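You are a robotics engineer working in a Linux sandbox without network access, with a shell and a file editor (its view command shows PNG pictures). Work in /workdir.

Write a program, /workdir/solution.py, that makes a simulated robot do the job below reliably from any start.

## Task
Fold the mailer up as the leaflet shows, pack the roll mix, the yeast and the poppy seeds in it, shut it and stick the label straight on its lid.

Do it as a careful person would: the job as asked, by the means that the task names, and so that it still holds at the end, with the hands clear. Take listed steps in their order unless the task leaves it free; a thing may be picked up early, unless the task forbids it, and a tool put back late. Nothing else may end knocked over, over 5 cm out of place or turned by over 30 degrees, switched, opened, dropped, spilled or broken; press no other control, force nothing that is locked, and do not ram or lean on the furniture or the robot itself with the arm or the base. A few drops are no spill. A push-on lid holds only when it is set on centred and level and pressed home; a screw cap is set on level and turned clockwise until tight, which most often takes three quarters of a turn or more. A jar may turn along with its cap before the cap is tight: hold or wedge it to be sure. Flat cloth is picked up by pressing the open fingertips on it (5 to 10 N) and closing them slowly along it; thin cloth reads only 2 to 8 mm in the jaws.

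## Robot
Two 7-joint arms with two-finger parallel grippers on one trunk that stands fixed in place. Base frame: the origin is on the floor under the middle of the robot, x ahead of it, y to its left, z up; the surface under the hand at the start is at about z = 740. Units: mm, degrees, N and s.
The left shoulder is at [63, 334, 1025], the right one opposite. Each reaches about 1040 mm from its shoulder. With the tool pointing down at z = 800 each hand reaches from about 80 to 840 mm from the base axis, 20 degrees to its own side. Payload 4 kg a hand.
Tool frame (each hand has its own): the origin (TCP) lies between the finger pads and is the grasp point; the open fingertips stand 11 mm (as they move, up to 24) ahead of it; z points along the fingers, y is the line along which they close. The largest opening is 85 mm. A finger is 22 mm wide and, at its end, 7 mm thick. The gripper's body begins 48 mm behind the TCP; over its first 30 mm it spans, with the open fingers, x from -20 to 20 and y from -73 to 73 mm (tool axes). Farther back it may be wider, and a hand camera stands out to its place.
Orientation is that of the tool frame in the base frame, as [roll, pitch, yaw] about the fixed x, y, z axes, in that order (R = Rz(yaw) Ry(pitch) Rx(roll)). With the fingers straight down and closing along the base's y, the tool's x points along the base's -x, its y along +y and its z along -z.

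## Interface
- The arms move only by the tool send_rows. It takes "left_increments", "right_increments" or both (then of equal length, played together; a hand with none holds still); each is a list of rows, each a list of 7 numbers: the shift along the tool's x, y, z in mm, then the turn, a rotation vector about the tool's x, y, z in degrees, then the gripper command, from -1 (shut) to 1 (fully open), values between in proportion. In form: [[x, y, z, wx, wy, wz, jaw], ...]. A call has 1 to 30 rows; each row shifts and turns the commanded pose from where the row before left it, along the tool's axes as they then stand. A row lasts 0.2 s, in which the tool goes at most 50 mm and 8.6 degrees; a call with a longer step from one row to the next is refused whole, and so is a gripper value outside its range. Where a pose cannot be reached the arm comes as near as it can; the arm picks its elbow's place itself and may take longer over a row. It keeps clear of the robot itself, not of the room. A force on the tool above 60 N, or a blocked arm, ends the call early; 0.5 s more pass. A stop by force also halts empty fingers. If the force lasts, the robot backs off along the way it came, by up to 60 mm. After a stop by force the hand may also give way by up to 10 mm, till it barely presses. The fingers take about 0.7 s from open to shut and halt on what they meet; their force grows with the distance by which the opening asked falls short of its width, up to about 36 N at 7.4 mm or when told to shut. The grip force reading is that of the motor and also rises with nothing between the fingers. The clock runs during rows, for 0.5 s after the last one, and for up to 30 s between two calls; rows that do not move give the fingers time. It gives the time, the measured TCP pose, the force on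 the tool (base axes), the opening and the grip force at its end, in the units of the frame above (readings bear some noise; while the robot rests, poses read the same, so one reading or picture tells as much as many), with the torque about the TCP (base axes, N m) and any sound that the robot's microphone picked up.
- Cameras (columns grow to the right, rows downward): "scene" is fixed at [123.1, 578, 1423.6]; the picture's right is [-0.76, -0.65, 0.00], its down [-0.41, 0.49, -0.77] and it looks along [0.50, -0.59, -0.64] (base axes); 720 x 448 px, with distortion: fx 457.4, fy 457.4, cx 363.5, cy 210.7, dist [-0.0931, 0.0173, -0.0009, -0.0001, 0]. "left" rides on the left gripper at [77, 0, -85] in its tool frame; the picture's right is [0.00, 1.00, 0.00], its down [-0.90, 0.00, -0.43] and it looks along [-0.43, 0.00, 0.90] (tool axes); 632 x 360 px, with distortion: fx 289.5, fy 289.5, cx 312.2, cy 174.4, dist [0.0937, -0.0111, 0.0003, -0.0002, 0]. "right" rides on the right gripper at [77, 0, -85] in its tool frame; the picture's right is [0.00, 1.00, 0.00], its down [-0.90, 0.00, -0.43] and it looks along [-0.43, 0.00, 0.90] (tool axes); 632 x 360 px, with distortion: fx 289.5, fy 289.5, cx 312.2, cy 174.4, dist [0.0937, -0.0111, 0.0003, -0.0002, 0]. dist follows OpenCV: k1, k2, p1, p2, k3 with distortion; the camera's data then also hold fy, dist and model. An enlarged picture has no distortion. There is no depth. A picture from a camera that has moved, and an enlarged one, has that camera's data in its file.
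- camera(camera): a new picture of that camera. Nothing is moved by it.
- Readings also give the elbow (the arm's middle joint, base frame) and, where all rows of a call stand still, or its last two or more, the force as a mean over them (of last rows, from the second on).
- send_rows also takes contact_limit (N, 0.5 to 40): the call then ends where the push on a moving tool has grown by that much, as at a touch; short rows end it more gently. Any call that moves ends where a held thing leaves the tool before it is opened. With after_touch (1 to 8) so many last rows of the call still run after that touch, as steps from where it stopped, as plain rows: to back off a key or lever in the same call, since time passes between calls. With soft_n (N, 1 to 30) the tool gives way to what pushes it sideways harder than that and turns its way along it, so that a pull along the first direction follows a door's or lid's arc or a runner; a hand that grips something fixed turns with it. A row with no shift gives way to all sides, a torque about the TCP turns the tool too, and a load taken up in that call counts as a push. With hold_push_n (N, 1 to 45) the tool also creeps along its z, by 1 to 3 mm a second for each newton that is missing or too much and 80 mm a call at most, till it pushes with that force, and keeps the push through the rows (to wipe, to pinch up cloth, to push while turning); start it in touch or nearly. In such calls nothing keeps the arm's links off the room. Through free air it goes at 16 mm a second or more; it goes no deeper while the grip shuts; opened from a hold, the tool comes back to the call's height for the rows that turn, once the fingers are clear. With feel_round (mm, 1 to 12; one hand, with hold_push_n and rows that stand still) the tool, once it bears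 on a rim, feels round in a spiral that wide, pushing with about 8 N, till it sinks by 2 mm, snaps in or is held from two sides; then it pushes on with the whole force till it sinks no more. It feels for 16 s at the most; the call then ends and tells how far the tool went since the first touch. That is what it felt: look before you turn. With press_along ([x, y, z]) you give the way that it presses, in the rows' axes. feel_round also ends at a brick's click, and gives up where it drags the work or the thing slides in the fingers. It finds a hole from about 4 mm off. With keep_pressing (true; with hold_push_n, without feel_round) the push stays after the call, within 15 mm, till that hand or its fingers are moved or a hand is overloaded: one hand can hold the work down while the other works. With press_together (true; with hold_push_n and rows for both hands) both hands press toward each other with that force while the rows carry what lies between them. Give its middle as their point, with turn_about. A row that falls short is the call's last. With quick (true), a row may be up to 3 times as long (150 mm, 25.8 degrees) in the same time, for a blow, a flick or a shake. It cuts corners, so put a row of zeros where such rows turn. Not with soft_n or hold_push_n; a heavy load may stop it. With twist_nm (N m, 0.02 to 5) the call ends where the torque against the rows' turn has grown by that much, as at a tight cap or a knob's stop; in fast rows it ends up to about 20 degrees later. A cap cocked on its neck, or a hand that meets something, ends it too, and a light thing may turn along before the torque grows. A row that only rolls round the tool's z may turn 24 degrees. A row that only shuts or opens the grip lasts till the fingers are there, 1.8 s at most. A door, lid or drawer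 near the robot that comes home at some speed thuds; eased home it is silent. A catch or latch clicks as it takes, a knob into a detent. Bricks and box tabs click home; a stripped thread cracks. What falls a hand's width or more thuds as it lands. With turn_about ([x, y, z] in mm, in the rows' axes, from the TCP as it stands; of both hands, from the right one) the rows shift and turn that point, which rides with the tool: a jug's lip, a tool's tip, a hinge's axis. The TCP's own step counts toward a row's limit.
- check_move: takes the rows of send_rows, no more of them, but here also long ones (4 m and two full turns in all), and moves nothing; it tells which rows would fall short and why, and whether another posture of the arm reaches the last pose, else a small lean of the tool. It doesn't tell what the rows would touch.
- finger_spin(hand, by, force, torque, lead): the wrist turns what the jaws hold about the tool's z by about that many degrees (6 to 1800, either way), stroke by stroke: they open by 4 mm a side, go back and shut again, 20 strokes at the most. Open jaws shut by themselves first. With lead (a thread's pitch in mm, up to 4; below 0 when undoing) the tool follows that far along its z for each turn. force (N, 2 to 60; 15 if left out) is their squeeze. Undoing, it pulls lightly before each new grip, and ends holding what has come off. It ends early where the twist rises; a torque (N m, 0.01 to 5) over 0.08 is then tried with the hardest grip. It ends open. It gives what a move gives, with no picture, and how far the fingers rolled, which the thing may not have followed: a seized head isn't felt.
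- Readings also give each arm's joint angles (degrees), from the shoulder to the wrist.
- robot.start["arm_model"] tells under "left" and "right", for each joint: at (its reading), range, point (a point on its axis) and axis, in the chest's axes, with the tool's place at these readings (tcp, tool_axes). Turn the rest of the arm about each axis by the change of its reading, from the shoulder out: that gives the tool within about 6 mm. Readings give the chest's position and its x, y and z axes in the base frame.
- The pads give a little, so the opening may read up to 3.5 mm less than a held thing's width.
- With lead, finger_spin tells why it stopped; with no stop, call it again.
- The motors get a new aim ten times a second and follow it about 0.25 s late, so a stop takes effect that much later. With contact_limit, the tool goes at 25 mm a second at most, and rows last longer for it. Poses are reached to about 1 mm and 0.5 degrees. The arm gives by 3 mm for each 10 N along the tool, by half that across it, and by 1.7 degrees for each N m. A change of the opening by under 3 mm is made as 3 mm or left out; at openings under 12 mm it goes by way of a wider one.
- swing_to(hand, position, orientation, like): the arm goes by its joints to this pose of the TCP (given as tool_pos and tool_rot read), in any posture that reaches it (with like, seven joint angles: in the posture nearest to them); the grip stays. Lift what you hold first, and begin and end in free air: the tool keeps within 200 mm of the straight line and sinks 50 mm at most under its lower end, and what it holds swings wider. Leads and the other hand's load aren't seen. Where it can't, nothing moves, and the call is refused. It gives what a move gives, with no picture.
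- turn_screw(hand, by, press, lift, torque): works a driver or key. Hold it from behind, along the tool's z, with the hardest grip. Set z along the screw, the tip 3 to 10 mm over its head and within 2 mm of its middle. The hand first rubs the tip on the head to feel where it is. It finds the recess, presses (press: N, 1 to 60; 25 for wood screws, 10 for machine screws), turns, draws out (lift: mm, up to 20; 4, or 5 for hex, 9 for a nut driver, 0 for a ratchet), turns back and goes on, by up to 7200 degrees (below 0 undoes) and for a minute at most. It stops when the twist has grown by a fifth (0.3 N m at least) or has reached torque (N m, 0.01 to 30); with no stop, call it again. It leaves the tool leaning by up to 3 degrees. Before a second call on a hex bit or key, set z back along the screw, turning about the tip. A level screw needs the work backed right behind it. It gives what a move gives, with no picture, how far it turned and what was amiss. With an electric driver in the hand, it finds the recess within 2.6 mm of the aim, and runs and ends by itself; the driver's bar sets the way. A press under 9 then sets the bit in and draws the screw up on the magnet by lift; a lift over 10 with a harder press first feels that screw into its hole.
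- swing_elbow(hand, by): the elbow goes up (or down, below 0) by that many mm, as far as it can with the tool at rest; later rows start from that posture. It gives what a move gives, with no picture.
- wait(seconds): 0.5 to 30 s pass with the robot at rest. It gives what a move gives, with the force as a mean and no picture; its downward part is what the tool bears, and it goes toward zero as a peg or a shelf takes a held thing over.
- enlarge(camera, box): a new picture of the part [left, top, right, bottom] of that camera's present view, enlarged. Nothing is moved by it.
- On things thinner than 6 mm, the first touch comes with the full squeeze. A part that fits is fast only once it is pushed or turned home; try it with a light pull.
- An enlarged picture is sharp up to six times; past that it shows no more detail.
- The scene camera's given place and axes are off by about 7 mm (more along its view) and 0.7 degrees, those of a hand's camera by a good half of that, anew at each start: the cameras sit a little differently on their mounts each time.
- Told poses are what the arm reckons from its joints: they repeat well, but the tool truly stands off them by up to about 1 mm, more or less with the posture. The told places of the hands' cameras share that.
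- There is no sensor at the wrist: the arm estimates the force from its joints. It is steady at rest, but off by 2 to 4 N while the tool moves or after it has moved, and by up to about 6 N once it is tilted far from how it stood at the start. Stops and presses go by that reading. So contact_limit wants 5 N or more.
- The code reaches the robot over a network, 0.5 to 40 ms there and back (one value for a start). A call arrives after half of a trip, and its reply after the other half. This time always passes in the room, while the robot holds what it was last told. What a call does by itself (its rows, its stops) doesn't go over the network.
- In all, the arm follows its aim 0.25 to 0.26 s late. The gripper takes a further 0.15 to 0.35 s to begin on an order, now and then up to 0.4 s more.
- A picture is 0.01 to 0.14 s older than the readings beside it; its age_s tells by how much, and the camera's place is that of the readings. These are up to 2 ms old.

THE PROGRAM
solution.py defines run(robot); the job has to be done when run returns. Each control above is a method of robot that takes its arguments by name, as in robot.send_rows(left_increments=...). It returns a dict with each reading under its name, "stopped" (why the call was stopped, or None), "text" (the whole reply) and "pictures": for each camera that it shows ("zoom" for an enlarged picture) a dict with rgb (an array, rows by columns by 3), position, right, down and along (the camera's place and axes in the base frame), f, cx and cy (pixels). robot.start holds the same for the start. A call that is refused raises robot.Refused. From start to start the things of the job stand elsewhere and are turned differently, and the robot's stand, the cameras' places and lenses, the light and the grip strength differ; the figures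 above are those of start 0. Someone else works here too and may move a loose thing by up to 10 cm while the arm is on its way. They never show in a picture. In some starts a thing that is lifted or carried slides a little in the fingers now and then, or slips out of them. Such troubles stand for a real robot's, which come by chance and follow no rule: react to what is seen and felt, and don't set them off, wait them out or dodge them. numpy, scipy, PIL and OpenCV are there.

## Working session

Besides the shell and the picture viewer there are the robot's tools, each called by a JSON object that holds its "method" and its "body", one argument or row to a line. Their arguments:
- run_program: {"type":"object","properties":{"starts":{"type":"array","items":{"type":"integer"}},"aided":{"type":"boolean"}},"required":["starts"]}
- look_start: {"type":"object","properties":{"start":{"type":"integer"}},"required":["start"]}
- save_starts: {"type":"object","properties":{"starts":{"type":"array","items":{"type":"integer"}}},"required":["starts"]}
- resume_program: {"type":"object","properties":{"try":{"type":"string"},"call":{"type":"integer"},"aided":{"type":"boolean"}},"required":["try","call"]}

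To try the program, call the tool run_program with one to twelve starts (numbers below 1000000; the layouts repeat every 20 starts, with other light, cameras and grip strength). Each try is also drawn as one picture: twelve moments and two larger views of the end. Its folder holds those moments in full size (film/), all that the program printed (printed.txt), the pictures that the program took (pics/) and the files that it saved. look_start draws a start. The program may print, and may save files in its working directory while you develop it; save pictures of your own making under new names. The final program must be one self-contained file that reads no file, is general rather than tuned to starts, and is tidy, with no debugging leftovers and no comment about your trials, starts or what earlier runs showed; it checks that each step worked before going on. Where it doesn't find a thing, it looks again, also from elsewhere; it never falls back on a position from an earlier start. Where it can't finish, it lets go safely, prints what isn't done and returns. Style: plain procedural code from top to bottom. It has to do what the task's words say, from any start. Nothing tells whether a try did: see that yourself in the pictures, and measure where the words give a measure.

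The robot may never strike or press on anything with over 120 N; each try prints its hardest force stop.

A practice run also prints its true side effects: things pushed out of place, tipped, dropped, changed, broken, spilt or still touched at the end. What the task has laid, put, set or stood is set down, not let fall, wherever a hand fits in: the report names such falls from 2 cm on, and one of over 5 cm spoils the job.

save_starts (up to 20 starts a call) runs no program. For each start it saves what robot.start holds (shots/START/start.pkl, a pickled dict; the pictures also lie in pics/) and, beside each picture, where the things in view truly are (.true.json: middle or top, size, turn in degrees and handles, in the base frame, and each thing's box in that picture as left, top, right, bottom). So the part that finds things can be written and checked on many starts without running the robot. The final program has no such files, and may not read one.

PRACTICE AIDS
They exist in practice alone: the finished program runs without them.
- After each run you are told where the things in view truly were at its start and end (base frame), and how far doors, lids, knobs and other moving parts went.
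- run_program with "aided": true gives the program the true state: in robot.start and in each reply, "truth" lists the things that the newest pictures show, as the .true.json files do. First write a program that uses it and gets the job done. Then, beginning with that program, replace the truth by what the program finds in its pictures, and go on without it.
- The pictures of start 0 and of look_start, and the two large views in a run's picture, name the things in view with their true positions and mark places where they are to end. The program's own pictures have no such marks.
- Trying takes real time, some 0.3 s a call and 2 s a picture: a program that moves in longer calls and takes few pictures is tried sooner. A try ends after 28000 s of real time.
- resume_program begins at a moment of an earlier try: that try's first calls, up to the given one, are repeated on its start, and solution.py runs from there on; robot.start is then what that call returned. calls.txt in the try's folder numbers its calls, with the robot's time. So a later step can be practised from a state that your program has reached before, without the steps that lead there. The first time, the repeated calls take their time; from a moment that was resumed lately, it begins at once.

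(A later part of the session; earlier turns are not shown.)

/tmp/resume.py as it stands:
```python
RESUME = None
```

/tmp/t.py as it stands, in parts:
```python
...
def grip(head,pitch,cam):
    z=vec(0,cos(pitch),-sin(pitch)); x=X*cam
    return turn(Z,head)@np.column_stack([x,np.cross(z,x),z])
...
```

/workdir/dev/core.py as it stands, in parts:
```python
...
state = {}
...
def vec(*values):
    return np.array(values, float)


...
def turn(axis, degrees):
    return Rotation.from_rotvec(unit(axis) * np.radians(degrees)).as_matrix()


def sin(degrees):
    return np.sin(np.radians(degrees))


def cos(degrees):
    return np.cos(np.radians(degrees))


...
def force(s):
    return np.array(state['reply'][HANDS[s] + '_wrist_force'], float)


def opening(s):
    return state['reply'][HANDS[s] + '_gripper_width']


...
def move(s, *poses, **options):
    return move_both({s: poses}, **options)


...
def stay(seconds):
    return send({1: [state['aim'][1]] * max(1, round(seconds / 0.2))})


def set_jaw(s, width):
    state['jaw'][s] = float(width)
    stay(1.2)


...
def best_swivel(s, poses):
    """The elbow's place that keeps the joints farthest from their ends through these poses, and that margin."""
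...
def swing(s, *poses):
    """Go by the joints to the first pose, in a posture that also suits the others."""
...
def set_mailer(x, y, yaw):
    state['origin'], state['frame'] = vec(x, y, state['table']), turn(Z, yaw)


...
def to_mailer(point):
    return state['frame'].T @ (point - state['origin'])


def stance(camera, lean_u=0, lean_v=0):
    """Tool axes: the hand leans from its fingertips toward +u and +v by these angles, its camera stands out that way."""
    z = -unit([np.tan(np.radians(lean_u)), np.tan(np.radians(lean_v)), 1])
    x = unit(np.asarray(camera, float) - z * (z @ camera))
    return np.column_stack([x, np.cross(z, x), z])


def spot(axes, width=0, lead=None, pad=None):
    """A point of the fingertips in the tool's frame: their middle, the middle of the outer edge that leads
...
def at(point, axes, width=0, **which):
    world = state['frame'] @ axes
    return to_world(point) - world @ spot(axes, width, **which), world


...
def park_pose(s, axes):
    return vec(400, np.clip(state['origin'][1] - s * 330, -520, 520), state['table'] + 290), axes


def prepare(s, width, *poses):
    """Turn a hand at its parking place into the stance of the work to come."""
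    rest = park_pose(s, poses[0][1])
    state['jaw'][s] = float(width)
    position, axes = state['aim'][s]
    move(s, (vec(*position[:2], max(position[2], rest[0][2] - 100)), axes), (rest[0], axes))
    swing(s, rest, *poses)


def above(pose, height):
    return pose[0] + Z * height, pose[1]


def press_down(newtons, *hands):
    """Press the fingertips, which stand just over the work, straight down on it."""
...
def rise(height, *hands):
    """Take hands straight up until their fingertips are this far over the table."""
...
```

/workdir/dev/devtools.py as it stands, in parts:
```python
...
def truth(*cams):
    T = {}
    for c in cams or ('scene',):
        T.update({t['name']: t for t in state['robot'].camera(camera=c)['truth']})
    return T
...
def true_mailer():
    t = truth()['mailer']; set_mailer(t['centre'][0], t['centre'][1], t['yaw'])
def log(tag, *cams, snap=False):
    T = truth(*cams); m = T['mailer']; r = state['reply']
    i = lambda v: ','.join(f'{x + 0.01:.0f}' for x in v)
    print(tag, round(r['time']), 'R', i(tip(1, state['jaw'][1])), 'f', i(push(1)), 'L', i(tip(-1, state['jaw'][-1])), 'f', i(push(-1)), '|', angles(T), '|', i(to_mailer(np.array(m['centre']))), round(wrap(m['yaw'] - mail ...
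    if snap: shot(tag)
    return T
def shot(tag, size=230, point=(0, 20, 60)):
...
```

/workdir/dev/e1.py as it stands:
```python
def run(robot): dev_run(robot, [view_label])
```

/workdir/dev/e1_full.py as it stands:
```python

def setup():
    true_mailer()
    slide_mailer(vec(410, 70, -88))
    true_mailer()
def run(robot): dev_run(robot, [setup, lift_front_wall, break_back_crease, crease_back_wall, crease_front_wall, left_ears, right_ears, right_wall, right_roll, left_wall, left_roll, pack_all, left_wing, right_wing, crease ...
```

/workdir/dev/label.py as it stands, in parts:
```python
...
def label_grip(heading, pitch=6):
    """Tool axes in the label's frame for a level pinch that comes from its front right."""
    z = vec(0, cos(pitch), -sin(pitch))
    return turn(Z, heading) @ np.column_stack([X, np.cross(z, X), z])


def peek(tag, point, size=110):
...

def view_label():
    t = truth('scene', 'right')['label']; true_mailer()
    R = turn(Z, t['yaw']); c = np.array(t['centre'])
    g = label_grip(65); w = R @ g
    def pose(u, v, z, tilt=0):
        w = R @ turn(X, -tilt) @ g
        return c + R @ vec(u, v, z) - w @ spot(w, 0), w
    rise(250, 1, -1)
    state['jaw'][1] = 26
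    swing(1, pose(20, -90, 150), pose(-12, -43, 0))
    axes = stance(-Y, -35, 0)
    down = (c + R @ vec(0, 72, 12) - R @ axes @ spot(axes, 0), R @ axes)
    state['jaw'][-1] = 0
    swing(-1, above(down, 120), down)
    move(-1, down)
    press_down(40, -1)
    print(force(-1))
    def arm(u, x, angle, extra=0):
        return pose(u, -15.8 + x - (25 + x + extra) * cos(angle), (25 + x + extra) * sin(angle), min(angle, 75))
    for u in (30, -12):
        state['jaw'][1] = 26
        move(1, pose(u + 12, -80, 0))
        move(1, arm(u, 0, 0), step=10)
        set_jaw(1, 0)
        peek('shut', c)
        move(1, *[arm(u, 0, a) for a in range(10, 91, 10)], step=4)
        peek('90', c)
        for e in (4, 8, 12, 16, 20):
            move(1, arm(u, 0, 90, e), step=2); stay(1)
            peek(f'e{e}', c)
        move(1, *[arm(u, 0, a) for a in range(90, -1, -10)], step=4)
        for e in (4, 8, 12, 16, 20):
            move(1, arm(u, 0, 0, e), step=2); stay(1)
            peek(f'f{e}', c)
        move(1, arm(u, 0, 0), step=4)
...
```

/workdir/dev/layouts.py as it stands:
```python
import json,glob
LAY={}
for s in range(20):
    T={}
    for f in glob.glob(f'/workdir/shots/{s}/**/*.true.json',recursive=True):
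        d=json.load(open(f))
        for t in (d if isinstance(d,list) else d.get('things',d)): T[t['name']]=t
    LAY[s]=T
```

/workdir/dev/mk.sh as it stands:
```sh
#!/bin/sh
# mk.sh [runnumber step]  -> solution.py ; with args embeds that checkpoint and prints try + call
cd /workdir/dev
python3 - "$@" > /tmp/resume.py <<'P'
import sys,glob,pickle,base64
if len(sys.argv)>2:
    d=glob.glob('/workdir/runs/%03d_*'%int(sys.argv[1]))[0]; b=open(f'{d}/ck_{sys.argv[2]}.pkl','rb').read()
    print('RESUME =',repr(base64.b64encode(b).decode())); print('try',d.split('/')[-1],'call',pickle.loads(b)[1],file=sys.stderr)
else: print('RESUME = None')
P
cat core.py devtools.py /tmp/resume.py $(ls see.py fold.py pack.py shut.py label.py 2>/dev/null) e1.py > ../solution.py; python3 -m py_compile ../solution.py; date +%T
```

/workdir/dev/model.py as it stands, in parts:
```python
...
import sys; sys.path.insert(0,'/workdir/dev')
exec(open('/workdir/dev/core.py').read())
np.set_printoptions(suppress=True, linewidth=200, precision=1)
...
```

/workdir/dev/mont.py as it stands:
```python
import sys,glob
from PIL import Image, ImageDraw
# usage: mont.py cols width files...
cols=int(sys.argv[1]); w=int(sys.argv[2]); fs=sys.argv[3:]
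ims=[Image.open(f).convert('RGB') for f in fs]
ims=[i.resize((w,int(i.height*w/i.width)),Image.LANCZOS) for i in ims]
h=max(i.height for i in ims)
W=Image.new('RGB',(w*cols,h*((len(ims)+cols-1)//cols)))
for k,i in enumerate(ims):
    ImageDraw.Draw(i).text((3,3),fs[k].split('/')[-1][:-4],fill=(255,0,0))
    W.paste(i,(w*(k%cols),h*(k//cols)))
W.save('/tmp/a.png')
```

{"method": "run_program", "body": {
  "starts": [1],
  "aided": true
}}

```text
start 1: the program ran to its end; ended at 31 s after 15 calls; force stops 0; side effects: kit label feed is still touched; picture: runs/046_start1/film.png
truly, at the start (base frame, mm): mailer middle [401.0, 103.0, 741.0], turned -104.0 degrees; roll mix middle [614.0, 396.0, 756.0], turned -65.0 degrees; mailer inside top [405.0, 102.0, 743.0], turned -104.0 degrees; yeast middle [407.0, 440.0, 750.0], turned -83.0 degrees; poppy seeds middle [559.0, 270.0, 750.0], turned 98.0 degrees; label middle [534.0, -235.0, 815.0], turned -78.0 degrees; mailer right back ear middle [456.0, -36.0, 741.0], turned to 0.0 degrees (shut 90.0, open 0.0); mailer right lid wing middle [546.0, -44.0, 741.0], turned to 0.0 degrees (shut 90.0, open 0.0); mailer right wall top middle [363.0, -53.0, 741.0], turned to 0.0 degrees (shut 90.0, open 0.0); mailer right outer wall middle [370.0, -21.0, 741.0], turned to -0.0 degrees (shut 90.0, open 0.0); mailer right inner wall middle [355.0, -84.0, 741.0], turned to 0.0 degrees (shut 90.0, open 0.0); label feeder middle [569.0, -227.0, 777.0], turned -78.0 degrees; mailer back wall middle [486.0, 82.0, 741.0], turned to -0.0 degrees (shut 90.0, open 0.0); mailer lid middle [570.0, 61.0, 741.0], turned to -0.0 degrees (shut 90.0, open 0.0); mailer right front ear middle [288.0, 6.0, 741.0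], turned to -0.0 degrees (shut 90.0, open 0.0); mailer left inner wall middle [446.0, 289.0, 741.0], turned to 0.0 degrees (shut 90.0, open 0.0)
truly, at the end (base frame, mm): mailer middle [401.0, 103.0, 741.0], turned -104.0 degrees; roll mix middle [614.0, 396.0, 756.0], turned -65.0 degrees; mailer inside top [405.0, 102.0, 743.0], turned -104.0 degrees; yeast middle [407.0, 440.0, 750.0], turned -83.0 degrees; poppy seeds middle [559.0, 270.0, 750.0], turned 98.0 degrees; label middle [534.0, -235.0, 815.0], turned -78.0 degrees; label feeder middle [569.0, -227.0, 777.0], turned -78.0 degrees; mailer right lid wing middle [546.0, -44.0, 741.0], turned to 0.0 degrees (shut 90.0, open 0.0); mailer right back ear middle [456.0, -36.0, 741.0], turned to 0.0 degrees (shut 90.0, open 0.0); mailer tuck flap middle [651.0, 41.0, 741.0], turned to -0.0 degrees (shut 90.0, open 0.0); mailer lid middle [570.0, 61.0, 741.0], turned to -0.0 degrees (shut 90.0, open 0.0); roll kit leaflet middle [806.0, 6.0, 873.0], turned -88.0 degrees; mailer right inner wall middle [355.0, -84.0, 741.0], turned to 0.0 degrees (shut 90.0, open 0.0); mailer right wall top middle [363.0, -53.0, 741.0], turned to 0.0 degrees (shut 90.0, open 0.0); mailer right outer wall middle [370.0, -21.0, 741.0], turned to -0.0 degrees (shut 90.0, open 0.0); mailer back wall middle [486.0, 82.0, 741.0], turned to -0.0 degrees (shut 90.0, open 0.0)
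truly, parts that move: mailer right back ear turns from 90 (shut) to 0 (open) degrees: 0 at the start, 0 to 0 on the way, 0 at the end; mailer right lid wing turns from 90 (shut) to 0 (open) degrees: 0 at the start, 0 to 0 on the way, 0 at the end; mailer right wall top turns from 90 (shut) to 0 (open) degrees: 0 at the start, 0 to 0 on the way, 0 at the end; mailer right outer wall turns from 90 (shut) to 0 (open) degrees: -0 at the start, -0 to -0 on the way, -0 at the end; mailer right inner wall turns from 90 (shut) to 0 (open) degrees: 0 at the start, 0 to 0 on the way, 0 at the end; mailer back wall turns from 90 (shut) to 0 (open) degrees: -0 at the start, -0 to -0 on the way, -0 at the end; mailer lid turns from 90 (shut) to 0 (open) degrees: -0 at the start, -0 to -0 on the way, -0 at the end; mailer right front ear turns from 90 (shut) to 0 (open) degrees: -0 at the start, -0 to -0 on the way, -0 at the end
  ! 31 ['stopped in row 1 (left hand): the arm was blocked (hand on something outside); the commanded pose is now the m']
FAILED in view_label an arm was stopped: stopped in row 1 (left hand): the arm was blocked (hand on something outside); the commanded pose is now the measured one
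```

```bash
cd /workdir && sed -i 's/stance(-Y, -35, 0)/stance(X, -42, -12)/; s/vec(0, 72, 12)/vec(-15, 62, 14)/; s/press_down(40, -1)/press_down(34, -1)/' dev/label.py && sh dev/mk.sh
```

```text
23:54:05
```

{"method": "run_program", "body": {
  "starts": [11],
  "aided": true
}}

```text
start 11: the program ran to its end; ended at 118 s after 117 calls; force stops 0; side effects: kit label feed is still touched; picture: runs/047_start11/film.png
truly, at the start (base frame, mm): mailer middle [477.0, 66.0, 741.0], turned -103.0 degrees; roll mix middle [711.0, 310.0, 756.0], turned -15.0 degrees; mailer inside top [481.0, 65.0, 743.0], turned -103.0 degrees; yeast middle [497.0, 369.0, 750.0], turned 64.0 degrees; poppy seeds middle [617.0, 422.0, 750.0], turned 48.0 degrees; label middle [511.0, -204.0, 815.0], turned -94.0 degrees; mailer right front ear middle [365.0, -32.0, 741.0], turned to -0.0 degrees (shut 90.0, open 0.0); mailer right outer wall middle [448.0, -58.0, 741.0], turned to -0.0 degrees (shut 90.0, open 0.0); mailer right wall top middle [441.0, -90.0, 741.0], turned to 0.0 degrees (shut 90.0, open 0.0); mailer right inner wall middle [433.0, -121.0, 741.0], turned to 0.0 degrees (shut 90.0, open 0.0); mailer front wall middle [392.0, 86.0, 741.0], turned to 0.0 degrees (shut 90.0, open 0.0); mailer right back ear middle [534.0, -72.0, 741.0], turned to 0.0 degrees (shut 90.0, open 0.0); label feeder middle [546.0, -206.0, 777.0], turned -94.0 degrees; mailer back wall middle [563.0, 45.0, 741.0], turned to -0.0 degrees (shut 90.0, open 0.0); mailer right lid wing middle [623.0, -80.0, 741.0], turned to 0.0 degrees (shut 90.0, open 0.0); mailer left front ear middle [421.0, 203.0, 741.0], turned to -0.0 degrees (shut 90.0, open 0.0)
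truly, at the end (base frame, mm): mailer middle [477.0, 66.0, 741.0], turned -103.0 degrees; roll mix middle [711.0, 310.0, 756.0], turned -15.0 degrees; mailer inside top [481.0, 65.0, 743.0], turned -103.0 degrees; yeast middle [497.0, 369.0, 750.0], turned 64.0 degrees; label middle [504.0, -200.0, 815.0], turned -88.0 degrees; label feeder middle [546.0, -206.0, 777.0], turned -94.0 degrees; mailer right inner wall middle [433.0, -121.0, 741.0], turned to 0.0 degrees (shut 90.0, open 0.0); mailer right lid wing middle [623.0, -80.0, 741.0], turned to 0.0 degrees (shut 90.0, open 0.0); mailer right back ear middle [534.0, -72.0, 741.0], turned to 0.0 degrees (shut 90.0, open 0.0); mailer right wall top middle [441.0, -90.0, 741.0], turned to 0.0 degrees (shut 90.0, open 0.0); mailer right outer wall middle [448.0, -58.0, 741.0], turned to -0.0 degrees (shut 90.0, open 0.0); mailer right front ear middle [365.0, -32.0, 741.0], turned to -0.0 degrees (shut 90.0, open 0.0); mailer lid middle [647.0, 26.0, 741.0], turned to -0.0 degrees (shut 90.0, open 0.0); mailer back wall middle [563.0, 45.0, 741.0], turned to -0.0 degrees (shut 90.0, open 0.0); mailer tuck flap middle [728.0, 7.0, 741.0], turned to -0.0 degrees (shut 90.0, open 0.0); mailer front wall middle [392.0, 86.0, 741.0], turned to 0.0 degrees (shut 90.0, open 0.0)
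truly, parts that move: mailer right front ear turns from 90 (shut) to 0 (open) degrees: -0 at the start, -0 to -0 on the way, -0 at the end; mailer right outer wall turns from 90 (shut) to 0 (open) degrees: -0 at the start, -0 to -0 on the way, -0 at the end; mailer right wall top turns from 90 (shut) to 0 (open) degrees: 0 at the start, 0 to 0 on the way, 0 at the end; mailer right inner wall turns from 90 (shut) to 0 (open) degrees: 0 at the start, 0 to 0 on the way, 0 at the end; mailer front wall turns from 90 (shut) to 0 (open) degrees: 0 at the start, 0 to 0 on the way, 0 at the end; mailer right back ear turns from 90 (shut) to 0 (open) degrees: 0 at the start, 0 to 0 on the way, 0 at the end; mailer back wall turns from 90 (shut) to 0 (open) degrees: -0 at the start, -0 to -0 on the way, -0 at the end; mailer right lid wing turns from 90 (shut) to 0 (open) degrees: 0 at the start, 0 to 0 on the way, 0 at the end
  ! 6 ['swing 1 sw 20 margin 5']
[ 0.8 -2.  32.8]
shut [511.0, -204.0, 817.0] -94.0 0 [814.0, 819.0] 0.4 [3.4 1.  6.3]
90 [515.0, -205.0, 832.0] -90.0 0 [815.0, 850.0] 0.4 [ 2.4 -2.5  5. ]
e4 [515.0, -205.0, 834.0] -90.0 4 [815.0, 852.0] 0.4 [ 4.5 -1.2  2. ]
e8 [515.0, -205.0, 835.0] -90.0 11 [815.0, 856.0] 0.4 [3.9 1.1 2.5]
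e12 [515.0, -204.0, 837.0] -90.0 19 [815.0, 859.0] 0.4 [5.4 0.7 2.7]
e16 [515.0, -203.0, 839.0] -90.0 19 [815.0, 862.0] 0.4 [3.3 1.2 4.4]
e20 [514.0, -202.0, 840.0] -90.0 22 [815.0, 865.0] 0.4 [3.2 0.6 4.1]
f4 [514.0, -202.0, 817.0] -89.0 0 [815.0, 819.0] 0.4 [20.4 -1.6  8.4]
f8 [502.0, -198.0, 816.0] -88.0 0 [814.0, 819.0] 0.4 [2.7 1.1 8.6]
f12 [492.0, -197.0, 821.0] -88.0 43 [785.0, 858.0] 0.4 [3.  1.8 5.4]
f16 [494.0, -197.0, 817.0] -87.0 18 [800.0, 834.0] 0.4 [2.4 2.5 4.8]
f20 [493.0, -197.0, 818.0] -88.0 21 [797.0, 838.0] 0.4 [8.8 3.9 6.9]
shut [504.0, -200.0, 818.0] -88.0 5 [815.0, 822.0] 0.4 [2.2 2.6 5. ]
90 [528.0, -200.0, 836.0] -88.0 13 [815.0, 858.0] 0.4 [2.7 0.4 2.2]
e4 [528.0, -200.0, 838.0] -88.0 20 [815.0, 862.0] 0.4 [4.  1.8 2.2]
e8 [527.0, -200.0, 840.0] -88.0 28 [815.0, 866.0] 0.4 [3.8 2.  2. ]
e12 [526.0, -200.0, 842.0] -88.0 32 [815.0, 870.0] 0.4 [3.7 0.6 3.5]
e16 [526.0, -200.0, 844.0] -88.0 33 [815.0, 873.0] 0.4 [3.7 1.4 3.3]
e20 [525.0, -200.0, 846.0] -88.0 35 [815.0, 878.0] 0.4 [2.5 2.1 2.4]
f4 [499.0, -200.0, 819.0] -89.0 6 [815.0, 823.0] 0.4 [4.8 0.8 4.1]
f8 [496.0, -200.0, 819.0] -89.0 6 [814.0, 823.0] 0.4 [4.7 1.  4.2]
f12 [492.0, -199.0, 819.0] -89.0 7 [814.0, 823.0] 0.4 [4.3 0.8 4.3]
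f16 [488.0, -199.0, 819.0] -89.0 7 [815.0, 824.0] 0.4 [4.9 0.1 4.8]
f20 [484.0, -199.0, 819.0] -89.0 7 [814.0, 824.0] 0.4 [3.1 2.5 3.8]
real 296
```

```bash
cd /workdir && ls runs/047_start11/s*.png | head -12 | tr '\n' ' '; python3 dev/mont.py 3 500 $(ls runs/047_start11/s*.png | sed -n '1,3p;5p;7,11p')
```

```text
runs/047_start11/s01_shut.png runs/047_start11/s02_90.png runs/047_start11/s03_e4.png runs/047_start11/s04_e8.png runs/047_start11/s05_e12.png runs/047_start11/s06_e16.png runs/047_start11/s07_e20.png runs/047_start11/s08_f4.png runs/047_start11/s09_f8.png runs/047_start11/s10_f12.png runs/047_start11/s11_f16.png runs/047_start11/s12_f20.png 
```

View /tmp/a.png

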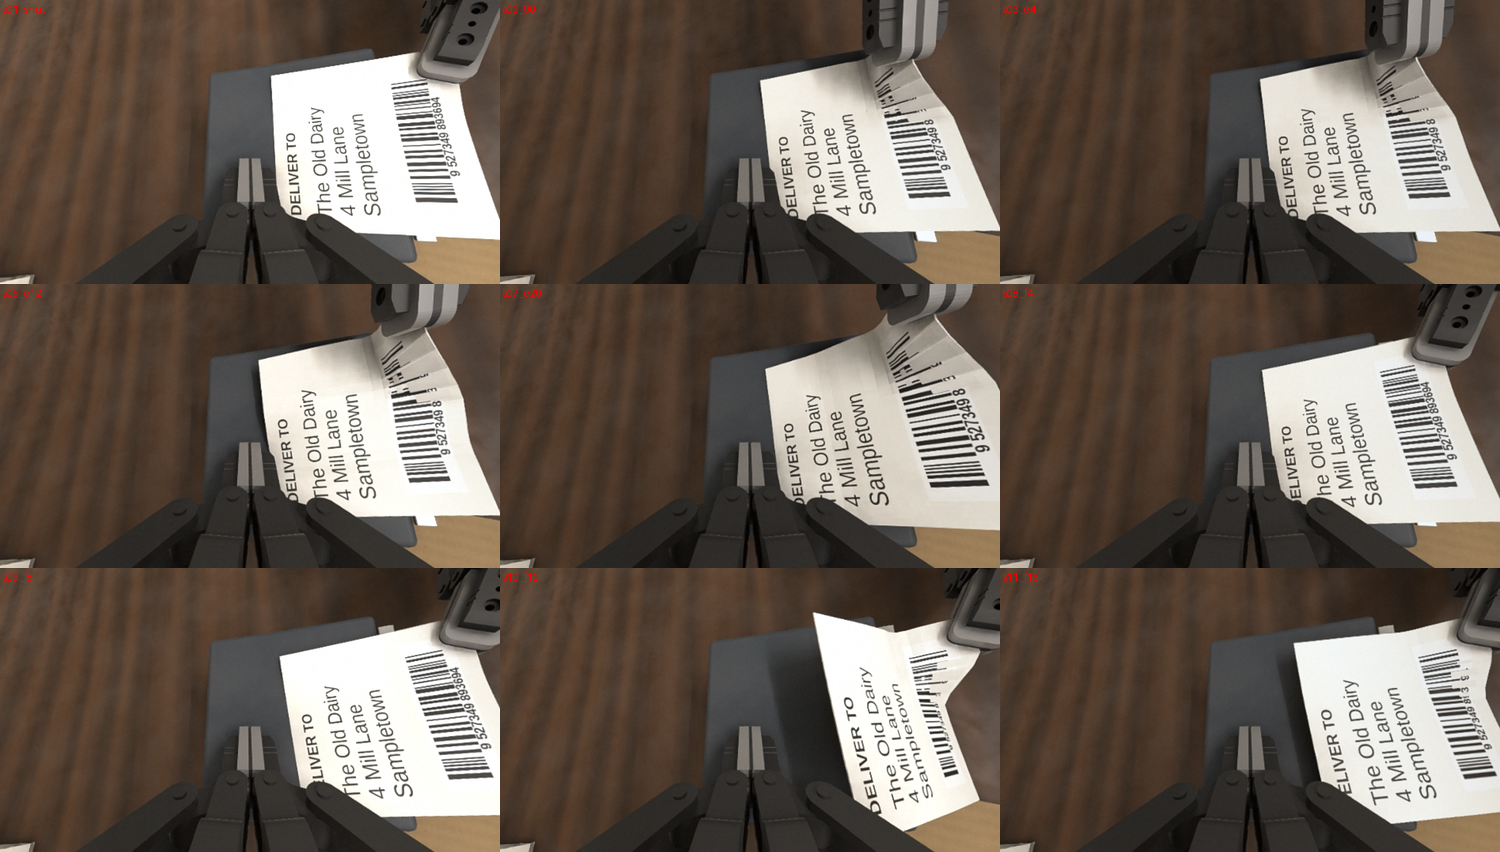

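```bash
cd /workdir && python3 - <<'E'
s=open('/workdir/dev/label.py').read()
a=s.index("    axes = stance(-Y, -35, 0)") if "stance(-Y, -35, 0)" in s else s.index("    axes = stance(X, -42, -12)")
s=s[:a]+'''    def arm(u, x, angle, extra=0):
        return pose(u, -15.8 + x - (25 + x + extra) * cos(angle), (25 + x + extra) * sin(angle), min(angle, 75))
    def note(tag):
        t = truth('scene', 'right').get('label', {})
        print(tag, t.get('centre'), t.get('yaw'), t.get('tilt'), t.get('foot_top_z'), opening(1), force(1) - free)
    u = 30
    move(1, pose(u + 12, -80, 0))
    move(1, arm(u, 0, 0), step=10)
    stay(0.6); free = force(1)
    set_jaw(1, 0)
    note('shut')
    for z in (3, 6, 10, 15, 25, 40, 70):
        move(1, pose(u, -40.8, z), step=3); stay(0.6)
        note(f'z{z}')
        if (force(1) - free)[2] < -20: break
    shot('end', 150, to_mailer(c))
'''
open('/workdir/dev/label.py','w').write(s)
E
sh dev/mk.sh
```

```text
00:00:24
```

{"method": "run_program", "body": {
  "starts": [1,11],
  "aided": true
}}

```text
start 1: the program ran to its end; ended at 30 s after 40 calls; force stops 0; side effects: kit label is still touched; picture: runs/048_start1/film.png
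truly, at the start (base frame, mm): mailer middle [401.0, 103.0, 741.0], turned -104.0 degrees; roll mix middle [614.0, 396.0, 756.0], turned -65.0 degrees; mailer inside top [405.0, 102.0, 743.0], turned -104.0 degrees; yeast middle [407.0, 440.0, 750.0], turned -83.0 degrees; poppy seeds middle [559.0, 270.0, 750.0], turned 98.0 degrees; label middle [534.0, -235.0, 815.0], turned -78.0 degrees; mailer right back ear middle [456.0, -36.0, 741.0], turned to 0.0 degrees (shut 90.0, open 0.0); mailer right lid wing middle [546.0, -44.0, 741.0], turned to 0.0 degrees (shut 90.0, open 0.0); mailer right wall top middle [363.0, -53.0, 741.0], turned to 0.0 degrees (shut 90.0, open 0.0); mailer right outer wall middle [370.0, -21.0, 741.0], turned to -0.0 degrees (shut 90.0, open 0.0); mailer right inner wall middle [355.0, -84.0, 741.0], turned to 0.0 degrees (shut 90.0, open 0.0); label feeder middle [569.0, -227.0, 777.0], turned -78.0 degrees; mailer back wall middle [486.0, 82.0, 741.0], turned to -0.0 degrees (shut 90.0, open 0.0); mailer lid middle [570.0, 61.0, 741.0], turned to -0.0 degrees (shut 90.0, open 0.0); mailer right front ear middle [288.0, 6.0, 741.0], turned to -0.0 degrees (shut 90.0, open 0.0); mailer left inner wall middle [446.0, 289.0, 741.0], turned to 0.0 degrees (shut 90.0, open 0.0)
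truly, at the end (base frame, mm): mailer middle [401.0, 103.0, 741.0], turned -104.0 degrees; roll mix middle [614.0, 396.0, 756.0], turned -65.0 degrees; mailer inside top [405.0, 102.0, 743.0], turned -104.0 degrees; yeast middle [407.0, 440.0, 750.0], turned -83.0 degrees; poppy seeds middle [559.0, 270.0, 750.0], turned 98.0 degrees; label middle [531.0, -238.0, 867.0], turned -74.0 degrees; label feeder middle [569.0, -227.0, 777.0], turned -78.0 degrees; mailer right inner wall middle [355.0, -84.0, 741.0], turned to 0.0 degrees (shut 90.0, open 0.0); mailer right lid wing middle [546.0, -44.0, 741.0], turned to 0.0 degrees (shut 90.0, open 0.0); mailer right back ear middle [456.0, -36.0, 741.0], turned to 0.0 degrees (shut 90.0, open 0.0); mailer right wall top middle [363.0, -53.0, 741.0], turned to 0.0 degrees (shut 90.0, open 0.0); mailer right outer wall middle [370.0, -21.0, 741.0], turned to -0.0 degrees (shut 90.0, open 0.0); mailer left inner wall middle [446.0, 289.0, 741.0], turned to 0.0 degrees (shut 90.0, open 0.0); mailer left wall top middle [439.0, 258.0, 741.0], turned to 0.0 degrees (shut 90.0, open 0.0); mailer lid middle [570.0, 61.0, 741.0], turned to -0.0 degrees (shut 90.0, open 0.0); mailer left outer wall middle [431.0, 226.0, 741.0], turned to -0.0 degrees (shut 90.0, open 0.0)
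truly, parts that move: mailer right back ear turns from 90 (shut) to 0 (open) degrees: 0 at the start, 0 to 0 on the way, 0 at the end; mailer right lid wing turns from 90 (shut) to 0 (open) degrees: 0 at the start, 0 to 0 on the way, 0 at the end; mailer right wall top turns from 90 (shut) to 0 (open) degrees: 0 at the start, 0 to 0 on the way, 0 at the end; mailer right outer wall turns from 90 (shut) to 0 (open) degrees: -0 at the start, -0 to -0 on the way, -0 at the end; mailer right inner wall turns from 90 (shut) to 0 (open) degrees: 0 at the start, 0 to 0 on the way, 0 at the end; mailer back wall turns from 90 (shut) to 0 (open) degrees: -0 at the start, -0 to -0 on the way, -0 at the end; mailer lid turns from 90 (shut) to 0 (open) degrees: -0 at the start, -0 to -0 on the way, -0 at the end; mailer right front ear turns from 90 (shut) to 0 (open) degrees: -0 at the start, -0 to -0 on the way, -0 at the end
shut [534.0, -235.0, 817.0] -78.0 0 [814.0, 820.0] 0.4 [-0.9 -0.6  3.7]
z3 [534.0, -234.0, 817.0] -78.0 0 [814.0, 820.0] 0.4 [-1.8  1.9 -0.2]
z6 [534.0, -234.0, 819.0] -78.0 5 [814.0, 823.0] 0.4 [ 0.7  1.3 -1.2]
z10 [534.0, -234.0, 821.0] -78.0 12 [814.0, 827.0] 0.4 [-1.6  2.5 -2.6]
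z15 [535.0, -235.0, 824.0] -78.0 10 [815.0, 832.0] 0.4 [ 0.8 -0.2 -1.3]
z25 [533.0, -236.0, 829.0] -77.0 17 [815.0, 844.0] 0.4 [ 0.   0.2 -2.1]
z40 [532.0, -237.0, 839.0] -75.0 25 [815.0, 863.0] 0.4 [ 0.4 -0.5 -0.1]
z70 [531.0, -238.0, 867.0] -74.0 28 [840.0, 895.0] 0.4 [ 0.3 -1.2 -1.2]
real 47

start 11: the program ran to its end; ended at 29 s after 40 calls; force stops 0; side effects: kit label is still touched; picture: runs/048_start11/film.png
truly, at the start (base frame, mm): mailer middle [477.0, 66.0, 741.0], turned -103.0 degrees; roll mix middle [711.0, 310.0, 756.0], turned -15.0 degrees; mailer inside top [481.0, 65.0, 743.0], turned -103.0 degrees; yeast middle [497.0, 369.0, 750.0], turned 64.0 degrees; poppy seeds middle [617.0, 422.0, 750.0], turned 48.0 degrees; label middle [511.0, -204.0, 815.0], turned -94.0 degrees; mailer right front ear middle [365.0, -32.0, 741.0], turned to -0.0 degrees (shut 90.0, open 0.0); mailer right outer wall middle [448.0, -58.0, 741.0], turned to -0.0 degrees (shut 90.0, open 0.0); mailer right wall top middle [441.0, -90.0, 741.0], turned to 0.0 degrees (shut 90.0, open 0.0); mailer right inner wall middle [433.0, -121.0, 741.0], turned to 0.0 degrees (shut 90.0, open 0.0); mailer front wall middle [392.0, 86.0, 741.0], turned to 0.0 degrees (shut 90.0, open 0.0); mailer right back ear middle [534.0, -72.0, 741.0], turned to 0.0 degrees (shut 90.0, open 0.0); label feeder middle [546.0, -206.0, 777.0], turned -94.0 degrees; mailer back wall middle [563.0, 45.0, 741.0], turned to -0.0 degrees (shut 90.0, open 0.0); mailer right lid wing middle [623.0, -80.0, 741.0], turned to 0.0 degrees (shut 90.0, open 0.0); mailer left front ear middle [421.0, 203.0, 741.0], turned to -0.0 degrees (shut 90.0, open 0.0)
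truly, at the end (base frame, mm): mailer middle [477.0, 66.0, 741.0], turned -103.0 degrees; roll mix middle [711.0, 310.0, 756.0], turned -15.0 degrees; mailer inside top [481.0, 65.0, 743.0], turned -103.0 degrees; yeast middle [497.0, 369.0, 750.0], turned 64.0 degrees; poppy seeds middle [617.0, 422.0, 750.0], turned 48.0 degrees; label middle [506.0, -207.0, 868.0], turned -90.0 degrees; label feeder middle [546.0, -206.0, 777.0], turned -94.0 degrees; mailer right inner wall middle [433.0, -121.0, 741.0], turned to 0.0 degrees (shut 90.0, open 0.0); mailer right wall top middle [441.0, -90.0, 741.0], turned to 0.0 degrees (shut 90.0, open 0.0); mailer right outer wall middle [448.0, -58.0, 741.0], turned to -0.0 degrees (shut 90.0, open 0.0); mailer right back ear middle [534.0, -72.0, 741.0], turned to 0.0 degrees (shut 90.0, open 0.0); mailer right front ear middle [365.0, -32.0, 741.0], turned to -0.0 degrees (shut 90.0, open 0.0); mailer right lid wing middle [623.0, -80.0, 741.0], turned to 0.0 degrees (shut 90.0, open 0.0); mailer back wall middle [563.0, 45.0, 741.0], turned to -0.0 degrees (shut 90.0, open 0.0); mailer lid middle [647.0, 26.0, 741.0], turned to -0.0 degrees (shut 90.0, open 0.0); mailer front wall middle [392.0, 86.0, 741.0], turned to 0.0 degrees (shut 90.0, open 0.0)
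truly, parts that move: mailer right front ear turns from 90 (shut) to 0 (open) degrees: -0 at the start, -0 to -0 on the way, -0 at the end; mailer right outer wall turns from 90 (shut) to 0 (open) degrees: -0 at the start, -0 to -0 on the way, -0 at the end; mailer right wall top turns from 90 (shut) to 0 (open) degrees: 0 at the start, 0 to 0 on the way, 0 at the end; mailer right inner wall turns from 90 (shut) to 0 (open) degrees: 0 at the start, 0 to 0 on the way, 0 at the end; mailer front wall turns from 90 (shut) to 0 (open) degrees: 0 at the start, 0 to 0 on the way, 0 at the end; mailer right back ear turns from 90 (shut) to 0 (open) degrees: 0 at the start, 0 to 0 on the way, 0 at the end; mailer back wall turns from 90 (shut) to 0 (open) degrees: -0 at the start, -0 to -0 on the way, -0 at the end; mailer right lid wing turns from 90 (shut) to 0 (open) degrees: 0 at the start, 0 to 0 on the way, 0 at the end
  ! 6 ['swing 1 sw 20 margin 5']
shut [511.0, -204.0, 817.0] -94.0 0 [814.0, 819.0] 0.4 [ 1.7 -1.6  4.7]
z3 [511.0, -204.0, 817.0] -94.0 1 [814.0, 821.0] 0.4 [ 2.6 -0.7  0.6]
z6 [511.0, -204.0, 819.0] -94.0 6 [814.0, 824.0] 0.4 [2.6 1.  0. ]
z10 [510.0, -205.0, 821.0] -94.0 7 [815.0, 827.0] 0.4 [ 1.5 -0.4 -0.6]
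z15 [510.0, -205.0, 824.0] -93.0 11 [815.0, 833.0] 0.4 [1.1 1.5 0.2]
z25 [509.0, -206.0, 829.0] -93.0 17 [815.0, 844.0] 0.4 [0.5 0.2 1.9]
z40 [506.0, -206.0, 839.0] -91.0 25 [815.0, 863.0] 0.4 [-0.4 -1.2  1.1]
z70 [506.0, -207.0, 868.0] -90.0 28 [840.0, 895.0] 0.4 [ 2.6 -1.6  1.3]
real 48
```

```bash
cd /workdir
cp dev/e1_full.py dev/e1.py && python3 - <<'E'
s=open('/workdir/dev/label.py').read()
a=s.index("def view_label")
s=s[:a]+'''def take_label():
    t = truth('scene', 'right')['label']; true_mailer()
    R = turn(Z, t['yaw']); c = np.array(t['centre'])
    state['grip'] = g = label_grip(65); w = R @ g
    def pose(u, v, z):
        return c + R @ vec(u, v, z) - w @ spot(w, 0), w
    rise(250, 1)
    move(-1, (park_pose(-1, None)[0], state['aim'][-1][1]))
    state['jaw'][1] = 26
    swing(1, pose(42, -90, 150), pose(30, -41, 0))
    move(1, pose(42, -80, 0))
    move(1, pose(30, -41, -1), step=10)
    set_jaw(1, 0)
    move(1, pose(30, -41, 90), step=5)


def view_label():
    g = state['grip']
    def held(u, v, z, pitch=0):
        return at([22 + 30 + u, 2 - 41 + v, 61.5 + z], turn(np.cross(Z, g[:, 2]), pitch) @ g)
    state['jaw'][-1] = 0
    axes = stance(X, -50, 0)
    watch = at([-70, 0, 110], axes)
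    swing(-1, above(watch, 130), watch)
    move(-1, watch)
    move(1, held(-6, 9, 100), step=15, angle=4)
    stay(1)
    peek('hang', None)
    for u, v, z, p in ((-6, 9, 60, 0), (-6, 9, 45, 0), (-4, 6, 35, 3), (-2, 4, 25, 6), (-1, 2, 15, 9), (-1, 1, 10, 10)):
        move(1, held(u, v, z, p), step=3)
        stay(0.4)
        peek(f'z{z}', None)
    axes = stance(X, -20, 0)
    move(-1, at([22, 2, 90], axes), at([22, 2, 70], axes))
    press_down(12, -1)
    peek('pressed', None)
    set_jaw(1, 16)
    peek('opened', None)
    for d in (6, 15, 40):
        move(1, held(d * 0.9, -d * 0.42, 16, 10), step=3)
        peek(f'out{d}', None)
    move(1, held(80, -40, 120))
    move(-1, at([22, 2, 90], axes), watch)
    peek('end', None)
'''
s=s.replace("print(tag, t.get('centre'),","print(tag, to_mailer(np.array(t.get('centre'))),")
open('/workdir/dev/label.py','w').write(s)
E
sed -i 's/shut_lid, view_label/shut_lid, take_label, view_label/' dev/e1.py; sh dev/mk.sh 39 end
```

```text
00:02:36try 039_start1 call 589
```

{"method": "resume_program", "body": {
  "try": "039_start1",
  "call": 589,
  "aided": true
}}

```text
start 1: the program ran to its end; ended at 806 s after 15 calls; force stops 0; side effects: kit label is still touched; picture: runs/049_start1/film.png
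truly, at the start (base frame, mm): mailer middle [401.0, 103.0, 741.0], turned -104.0 degrees; roll mix middle [614.0, 396.0, 756.0], turned -65.0 degrees; mailer inside top [405.0, 102.0, 743.0], turned -104.0 degrees; yeast middle [407.0, 440.0, 750.0], turned -83.0 degrees; poppy seeds middle [559.0, 270.0, 750.0], turned 98.0 degrees; label middle [534.0, -235.0, 815.0], turned -78.0 degrees; mailer right back ear middle [456.0, -36.0, 741.0], turned to 0.0 degrees (shut 90.0, open 0.0); mailer right lid wing middle [546.0, -44.0, 741.0], turned to 0.0 degrees (shut 90.0, open 0.0); mailer right wall top middle [363.0, -53.0, 741.0], turned to 0.0 degrees (shut 90.0, open 0.0); mailer right outer wall middle [370.0, -21.0, 741.0], turned to -0.0 degrees (shut 90.0, open 0.0); mailer right inner wall middle [355.0, -84.0, 741.0], turned to 0.0 degrees (shut 90.0, open 0.0); label feeder middle [569.0, -227.0, 777.0], turned -78.0 degrees; mailer back wall middle [486.0, 82.0, 741.0], turned to -0.0 degrees (shut 90.0, open 0.0); mailer lid middle [570.0, 61.0, 741.0], turned to -0.0 degrees (shut 90.0, open 0.0); mailer right front ear middle [288.0, 6.0, 741.0], turned to -0.0 degrees (shut 90.0, open 0.0); mailer left inner wall middle [446.0, 289.0, 741.0], turned to 0.0 degrees (shut 90.0, open 0.0)
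truly, at the end (base frame, mm): mailer middle [416.0, 82.0, 741.0], turned -92.0 degrees; label middle [448.0, -2.0, 884.0], turned -85.0 degrees; mailer left wall top middle [420.0, 177.0, 800.0], turned to 83.6 degrees (shut 90.0, open 0.0); mailer left lid wing middle [419.0, 167.0, 776.0], turned to 95.4 degrees (shut 90.0, open 0.0); mailer left inner wall middle [420.0, 173.0, 772.0], turned to 95.7 degrees (shut 90.0, open 0.0); mailer left outer wall middle [420.0, 180.0, 771.0], turned to 89.6 degrees (shut 90.0, open 0.0); mailer left front ear middle [387.0, 178.0, 769.0], turned to 89.5 degrees (shut 90.0, open 0.0); mailer lid middle [416.0, 82.0, 797.0], turned to 91.1 degrees (shut 90.0, open 0.0); mailer right wall top middle [412.0, -13.0, 800.0], turned to 81.7 degrees (shut 90.0, open 0.0); mailer right lid wing middle [412.0, -3.0, 776.0], turned to 95.7 degrees (shut 90.0, open 0.0); mailer right outer wall middle [411.0, -17.0, 771.0], turned to 89.6 degrees (shut 90.0, open 0.0); mailer right inner wall middle [412.0, -9.0, 772.0], turned to 97.5 degrees (shut 90.0, open 0.0); mailer back wall middle [474.0, 79.0, 771.0], turned to 91.1 degrees (shut 90.0, open 0.0); mailer tuck flap middle [359.0, 84.0, 769.0], turned to 88.4 degrees (shut 90.0, open 0.0); mailer front wall middle [356.0, 84.0, 770.0], turned to 89.3 degrees (shut 90.0, open 0.0); label feeder middle [569.0, -227.0, 777.0], turned -78.0 degrees
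truly, parts that move: mailer right back ear turns from 90 (shut) to 0 (open) degrees: 0 at the start, 0 to 0 on the way, 0 at the end; mailer right lid wing turns from 90 (shut) to 0 (open) degrees: 0 at the start, 0 to 95.7 on the way, 95.7 at the end; mailer right wall top turns from 90 (shut) to 0 (open) degrees: 0 at the start, 0 to 81.7 on the way, 81.7 at the end; mailer right outer wall turns from 90 (shut) to 0 (open) degrees: -0 at the start, -0 to 89.6 on the way, 89.6 at the end; mailer right inner wall turns from 90 (shut) to 0 (open) degrees: 0 at the start, 0 to 97.5 on the way, 97.5 at the end; mailer back wall turns from 90 (shut) to 0 (open) degrees: -0 at the start, -0 to 91.1 on the way, 91.1 at the end; mailer lid turns from 90 (shut) to 0 (open) degrees: -0 at the start, -0 to 91.1 on the way, 91.1 at the end; mailer right front ear turns from 90 (shut) to 0 (open) degrees: -0 at the start, -0 to -0 on the way, -0 at the end
  ! 806 ['right hand out of reach, approached as far as the arm can: row 19 (row 19: joint 4, 7 at its end (1 is at the ']
FAILED in view_label an arm was stopped: out of reach
```

```bash
cd /workdir && cat > /tmp/t.py <<'E'
exec(open('/workdir/dev/model.py').read()); exec(open('/workdir/dev/layouts.py').read())
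def grip(head,pitch,cam=1):
    z=vec(0,cos(pitch),-sin(pitch)); x=X*cam
    return turn(Z,head)@np.column_stack([x,np.cross(z,x),z])
H=(35,45,55,65,75,85,95)
print('feeder',H)
for s,T in LAY.items():
    t=T['label']; R=turn(Z,t['yaw']); c=np.array(t['centre']); out=[]
    for head in H:
        w=R@grip(head,6); p=(c+R@vec(30,-41,0)-w@spot(w,0),w)
        out.append(f'{best_swivel(1,[p,above(p,90)])[1]:4.0f}')
    print(f'{s:2}',c[:2],t['yaw'],' '.join(out), T['mailer']['centre'][:2], T.get('roll kit leaflet',{}).get('centre'))
for x in (410,450,495):
  for y in (-40,70,160):
    set_mailer(x,y,-90)
    print(x,y,' '.join(f'{best_swivel(1,[at([52,-39,160],grip(h,6)),at([52,-39,72],grip(h,14))])[1]:4.0f}' for h in H))
E
python3 /tmp/t.py
```

```text
feeder (35, 45, 55, 65, 75, 85, 95)
 0 [ 695. -220.] -124.0    6    0    8   14   22   32   43 [496.0, 42.0] None
 1 [ 534. -235.] -78.0   10   20   30   41   34   25   19 [401.0, 103.0] None
 2 [ 630. -336.] -74.0   40   42   33   23   16   -6 -180 [369.0, -78.0] None
 3 [ 650. -226.] -122.0 -180 -180    1    8   16   27   38 [429.0, 58.0] None
 4 [ 435. -354.] -78.0   17   26   35   32   24   20   14 [376.0, 89.0] None
 5 [ 473. -299.] -87.0 -180   11   21   30   38   30   22 [396.0, 64.0] None
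 6 [ 507. -283.] -106.0 -180 -180 -180   10   20   30   39 [412.0, 18.0] None
 7 [ 567. -449.] -55.0   21   15   -5 -180 -180 -180 -180 [509.0, -124.0] None
 8 [ 474. -325.] -91.0 -180   10   20   30   38   30   22 [541.0, 52.0] None
 9 [ 443. -317.] -74.0   16   25   34   33   25   21   15 [370.0, 5.0] None
10 [ 549. -366.] -73.0   35   40   31   22   20    5  -12 [358.0, -98.0] None
11 [ 511. -204.] -94.0 -180 -180    5   15   25   35   37 [477.0, 66.0] None
12 [ 505. -227.] -64.0   21   32   40   31   23   20    9 [373.0, 236.0] None
13 [ 633. -195.] -65.0   37   46   38   28   20    1 -180 [517.0, 39.0] None
14 [ 448. -391.] -106.0 -180    3   12   22   31   36   28 [512.0, -156.0] None
15 [ 644. -306.] -70.0   44   41   32   21   10 -180 -180 [541.0, 14.0] None
16 [ 632. -314.] -64.0   44   35   24   18   -5 -180 -180 [467.0, -2.0] None
17 [ 746. -303.] -103.0   22   30   40   51   44   34   21 [517.0, 136.0] None
18 [ 508. -294.] -111.0 -180 -180 -180    6   16   26   36 [527.0, 25.0] None
19 [ 653. -350.] -62.0   38   28   19 -180 -180 -180 -180 [467.0, -36.0] None
410 -40 -180 -180 -180 -180    2   12   22
410 70 -180 -180 -180 -180 -180   10   20
410 160    3 -180 -180 -180    5   13   23
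450 -40 -180 -180 -180 -180    9   19   29
450 70 -180 -180 -180 -180    7   17   27
450 160    5    1 -180    4   11   20   30
495 -40 -180 -180 -180    6   16   27   38
495 70 -180 -180 -180    6   15   25   36
495 160    9    3    7   11   18   28   38
```

```bash
cd /workdir && python3 - <<'E'
s=open('/workdir/dev/label.py').read()
s=s.replace("def take_label():","""def push_box_back():
    true_mailer()
    axes = stance(-Y, 0, -8)
    way = max(0, 560 - state['origin'][0])
    prepare(-1, 85, at([0, -95, 25], axes))
    move(-1, at([0, -95, 130], axes), at([0, -95, 25], axes))
    move(-1, at([0, -60.5 + way, 25], axes, lead=Y), step=15)
    move(-1, at([0, -95 + way, 25], axes), at([0, -95 + way, 130], axes))
    log('pushed')


def take_label():""")
open('/workdir/dev/label.py','w').write(s)
E
sed -i 's/shut_lid, take_label/shut_lid, push_box_back, take_label/' dev/e1.py; sh dev/mk.sh 39 end
```

```text
00:04:54try 039_start1 call 589
```

{"method": "resume_program", "body": {
  "try": "039_start1",
  "call": 589,
  "aided": true
}}

```text
start 1: the program ran to its end; ended at 782 s after 6 calls; force stops 0; side effects: none; picture: runs/050_start1/film.png
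truly, at the start (base frame, mm): mailer middle [401.0, 103.0, 741.0], turned -104.0 degrees; roll mix middle [614.0, 396.0, 756.0], turned -65.0 degrees; mailer inside top [405.0, 102.0, 743.0], turned -104.0 degrees; yeast middle [407.0, 440.0, 750.0], turned -83.0 degrees; poppy seeds middle [559.0, 270.0, 750.0], turned 98.0 degrees; label middle [534.0, -235.0, 815.0], turned -78.0 degrees; mailer right back ear middle [456.0, -36.0, 741.0], turned to 0.0 degrees (shut 90.0, open 0.0); mailer right lid wing middle [546.0, -44.0, 741.0], turned to 0.0 degrees (shut 90.0, open 0.0); mailer right wall top middle [363.0, -53.0, 741.0], turned to 0.0 degrees (shut 90.0, open 0.0); mailer right outer wall middle [370.0, -21.0, 741.0], turned to -0.0 degrees (shut 90.0, open 0.0); mailer right inner wall middle [355.0, -84.0, 741.0], turned to 0.0 degrees (shut 90.0, open 0.0); label feeder middle [569.0, -227.0, 777.0], turned -78.0 degrees; mailer back wall middle [486.0, 82.0, 741.0], turned to -0.0 degrees (shut 90.0, open 0.0); mailer lid middle [570.0, 61.0, 741.0], turned to -0.0 degrees (shut 90.0, open 0.0); mailer right front ear middle [288.0, 6.0, 741.0], turned to -0.0 degrees (shut 90.0, open 0.0); mailer left inner wall middle [446.0, 289.0, 741.0], turned to 0.0 degrees (shut 90.0, open 0.0)
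truly, at the end (base frame, mm): mailer middle [416.0, 82.0, 741.0], turned -92.0 degrees; label middle [534.0, -235.0, 815.0], turned -78.0 degrees; mailer lid middle [416.0, 82.0, 797.0], turned to 91.1 degrees (shut 90.0, open 0.0); mailer front wall middle [356.0, 84.0, 770.0], turned to 89.3 degrees (shut 90.0, open 0.0); mailer tuck flap middle [359.0, 84.0, 769.0], turned to 88.4 degrees (shut 90.0, open 0.0); mailer right wall top middle [412.0, -13.0, 800.0], turned to 81.7 degrees (shut 90.0, open 0.0); mailer right front ear middle [378.0, -12.0, 769.0], turned to 89.5 degrees (shut 90.0, open 0.0); mailer right lid wing middle [412.0, -3.0, 776.0], turned to 95.7 degrees (shut 90.0, open 0.0); mailer right inner wall middle [412.0, -9.0, 772.0], turned to 97.5 degrees (shut 90.0, open 0.0); mailer right outer wall middle [411.0, -17.0, 771.0], turned to 89.6 degrees (shut 90.0, open 0.0); mailer left wall top middle [420.0, 177.0, 800.0], turned to 83.6 degrees (shut 90.0, open 0.0); mailer back wall middle [474.0, 79.0, 771.0], turned to 91.1 degrees (shut 90.0, open 0.0); mailer left lid wing middle [419.0, 167.0, 776.0], turned to 95.4 degrees (shut 90.0, open 0.0); mailer left front ear middle [387.0, 178.0, 769.0], turned to 89.5 degrees (shut 90.0, open 0.0); mailer left inner wall middle [420.0, 173.0, 772.0], turned to 95.7 degrees (shut 90.0, open 0.0); mailer left outer wall middle [420.0, 180.0, 771.0], turned to 89.6 degrees (shut 90.0, open 0.0)
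truly, parts that move: mailer right back ear turns from 90 (shut) to 0 (open) degrees: 0 at the start, 0 to 0 on the way, 0 at the end; mailer right lid wing turns from 90 (shut) to 0 (open) degrees: 0 at the start, 0 to 95.7 on the way, 95.7 at the end; mailer right wall top turns from 90 (shut) to 0 (open) degrees: 0 at the start, 0 to 81.7 on the way, 81.7 at the end; mailer right outer wall turns from 90 (shut) to 0 (open) degrees: -0 at the start, -0 to 89.6 on the way, 89.6 at the end; mailer right inner wall turns from 90 (shut) to 0 (open) degrees: 0 at the start, 0 to 97.5 on the way, 97.5 at the end; mailer back wall turns from 90 (shut) to 0 (open) degrees: -0 at the start, -0 to 91.1 on the way, 91.1 at the end; mailer lid turns from 90 (shut) to 0 (open) degrees: -0 at the start, -0 to 91.1 on the way, 91.1 at the end; mailer right front ear turns from 90 (shut) to 0 (open) degrees: -0 at the start, -0 to 89.5 on the way, 89.5 at the end
  ! 782 ['left hand out of reach, approached as far as the arm can: row 8 (row 8: the arm would meet the other arm; shor', 'stopped in row 9 (right hand): the arm was blocked (hand on the other arm); the commanded pose is now the meas']
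FAILED in push_box_back an arm was stopped: stopped in row 9 (right hand): the arm was blocked (hand on the other arm); the commanded pose is now the measured one
```

```bash
cd /workdir && python3 - <<'E'
s=open('/workdir/dev/core.py').read()
a=s.index("def prepare("); b=s.index("def above(")
s=s[:a]+'''def park(s):
    position, axes = state['aim'][s]
    rest = park_pose(s, axes)
    move(s, (vec(*position[:2], max(position[2], rest[0][2] - 100)), axes), rest)


def prepare(s, width, *poses):
    """Turn a hand at its parking place into the stance of the work to come."""
    state['jaw'][s] = float(width)
    park(s)
    swing(s, park_pose(s, poses[0][1]), *poses)


'''+s[b:]
open('/workdir/dev/core.py','w').write(s)
s=open('/workdir/dev/label.py').read()
s=s.replace("def push_box_back():\n","def push_box_back():\n    park(1)\n").replace("    move(-1, (park_pose(-1, None)[0], state['aim'][-1][1]))\n","    park(-1)\n")
open('/workdir/dev/label.py','w').write(s)
E
sh dev/mk.sh 39 end
```

```text
00:05:58try 039_start1 call 589
```

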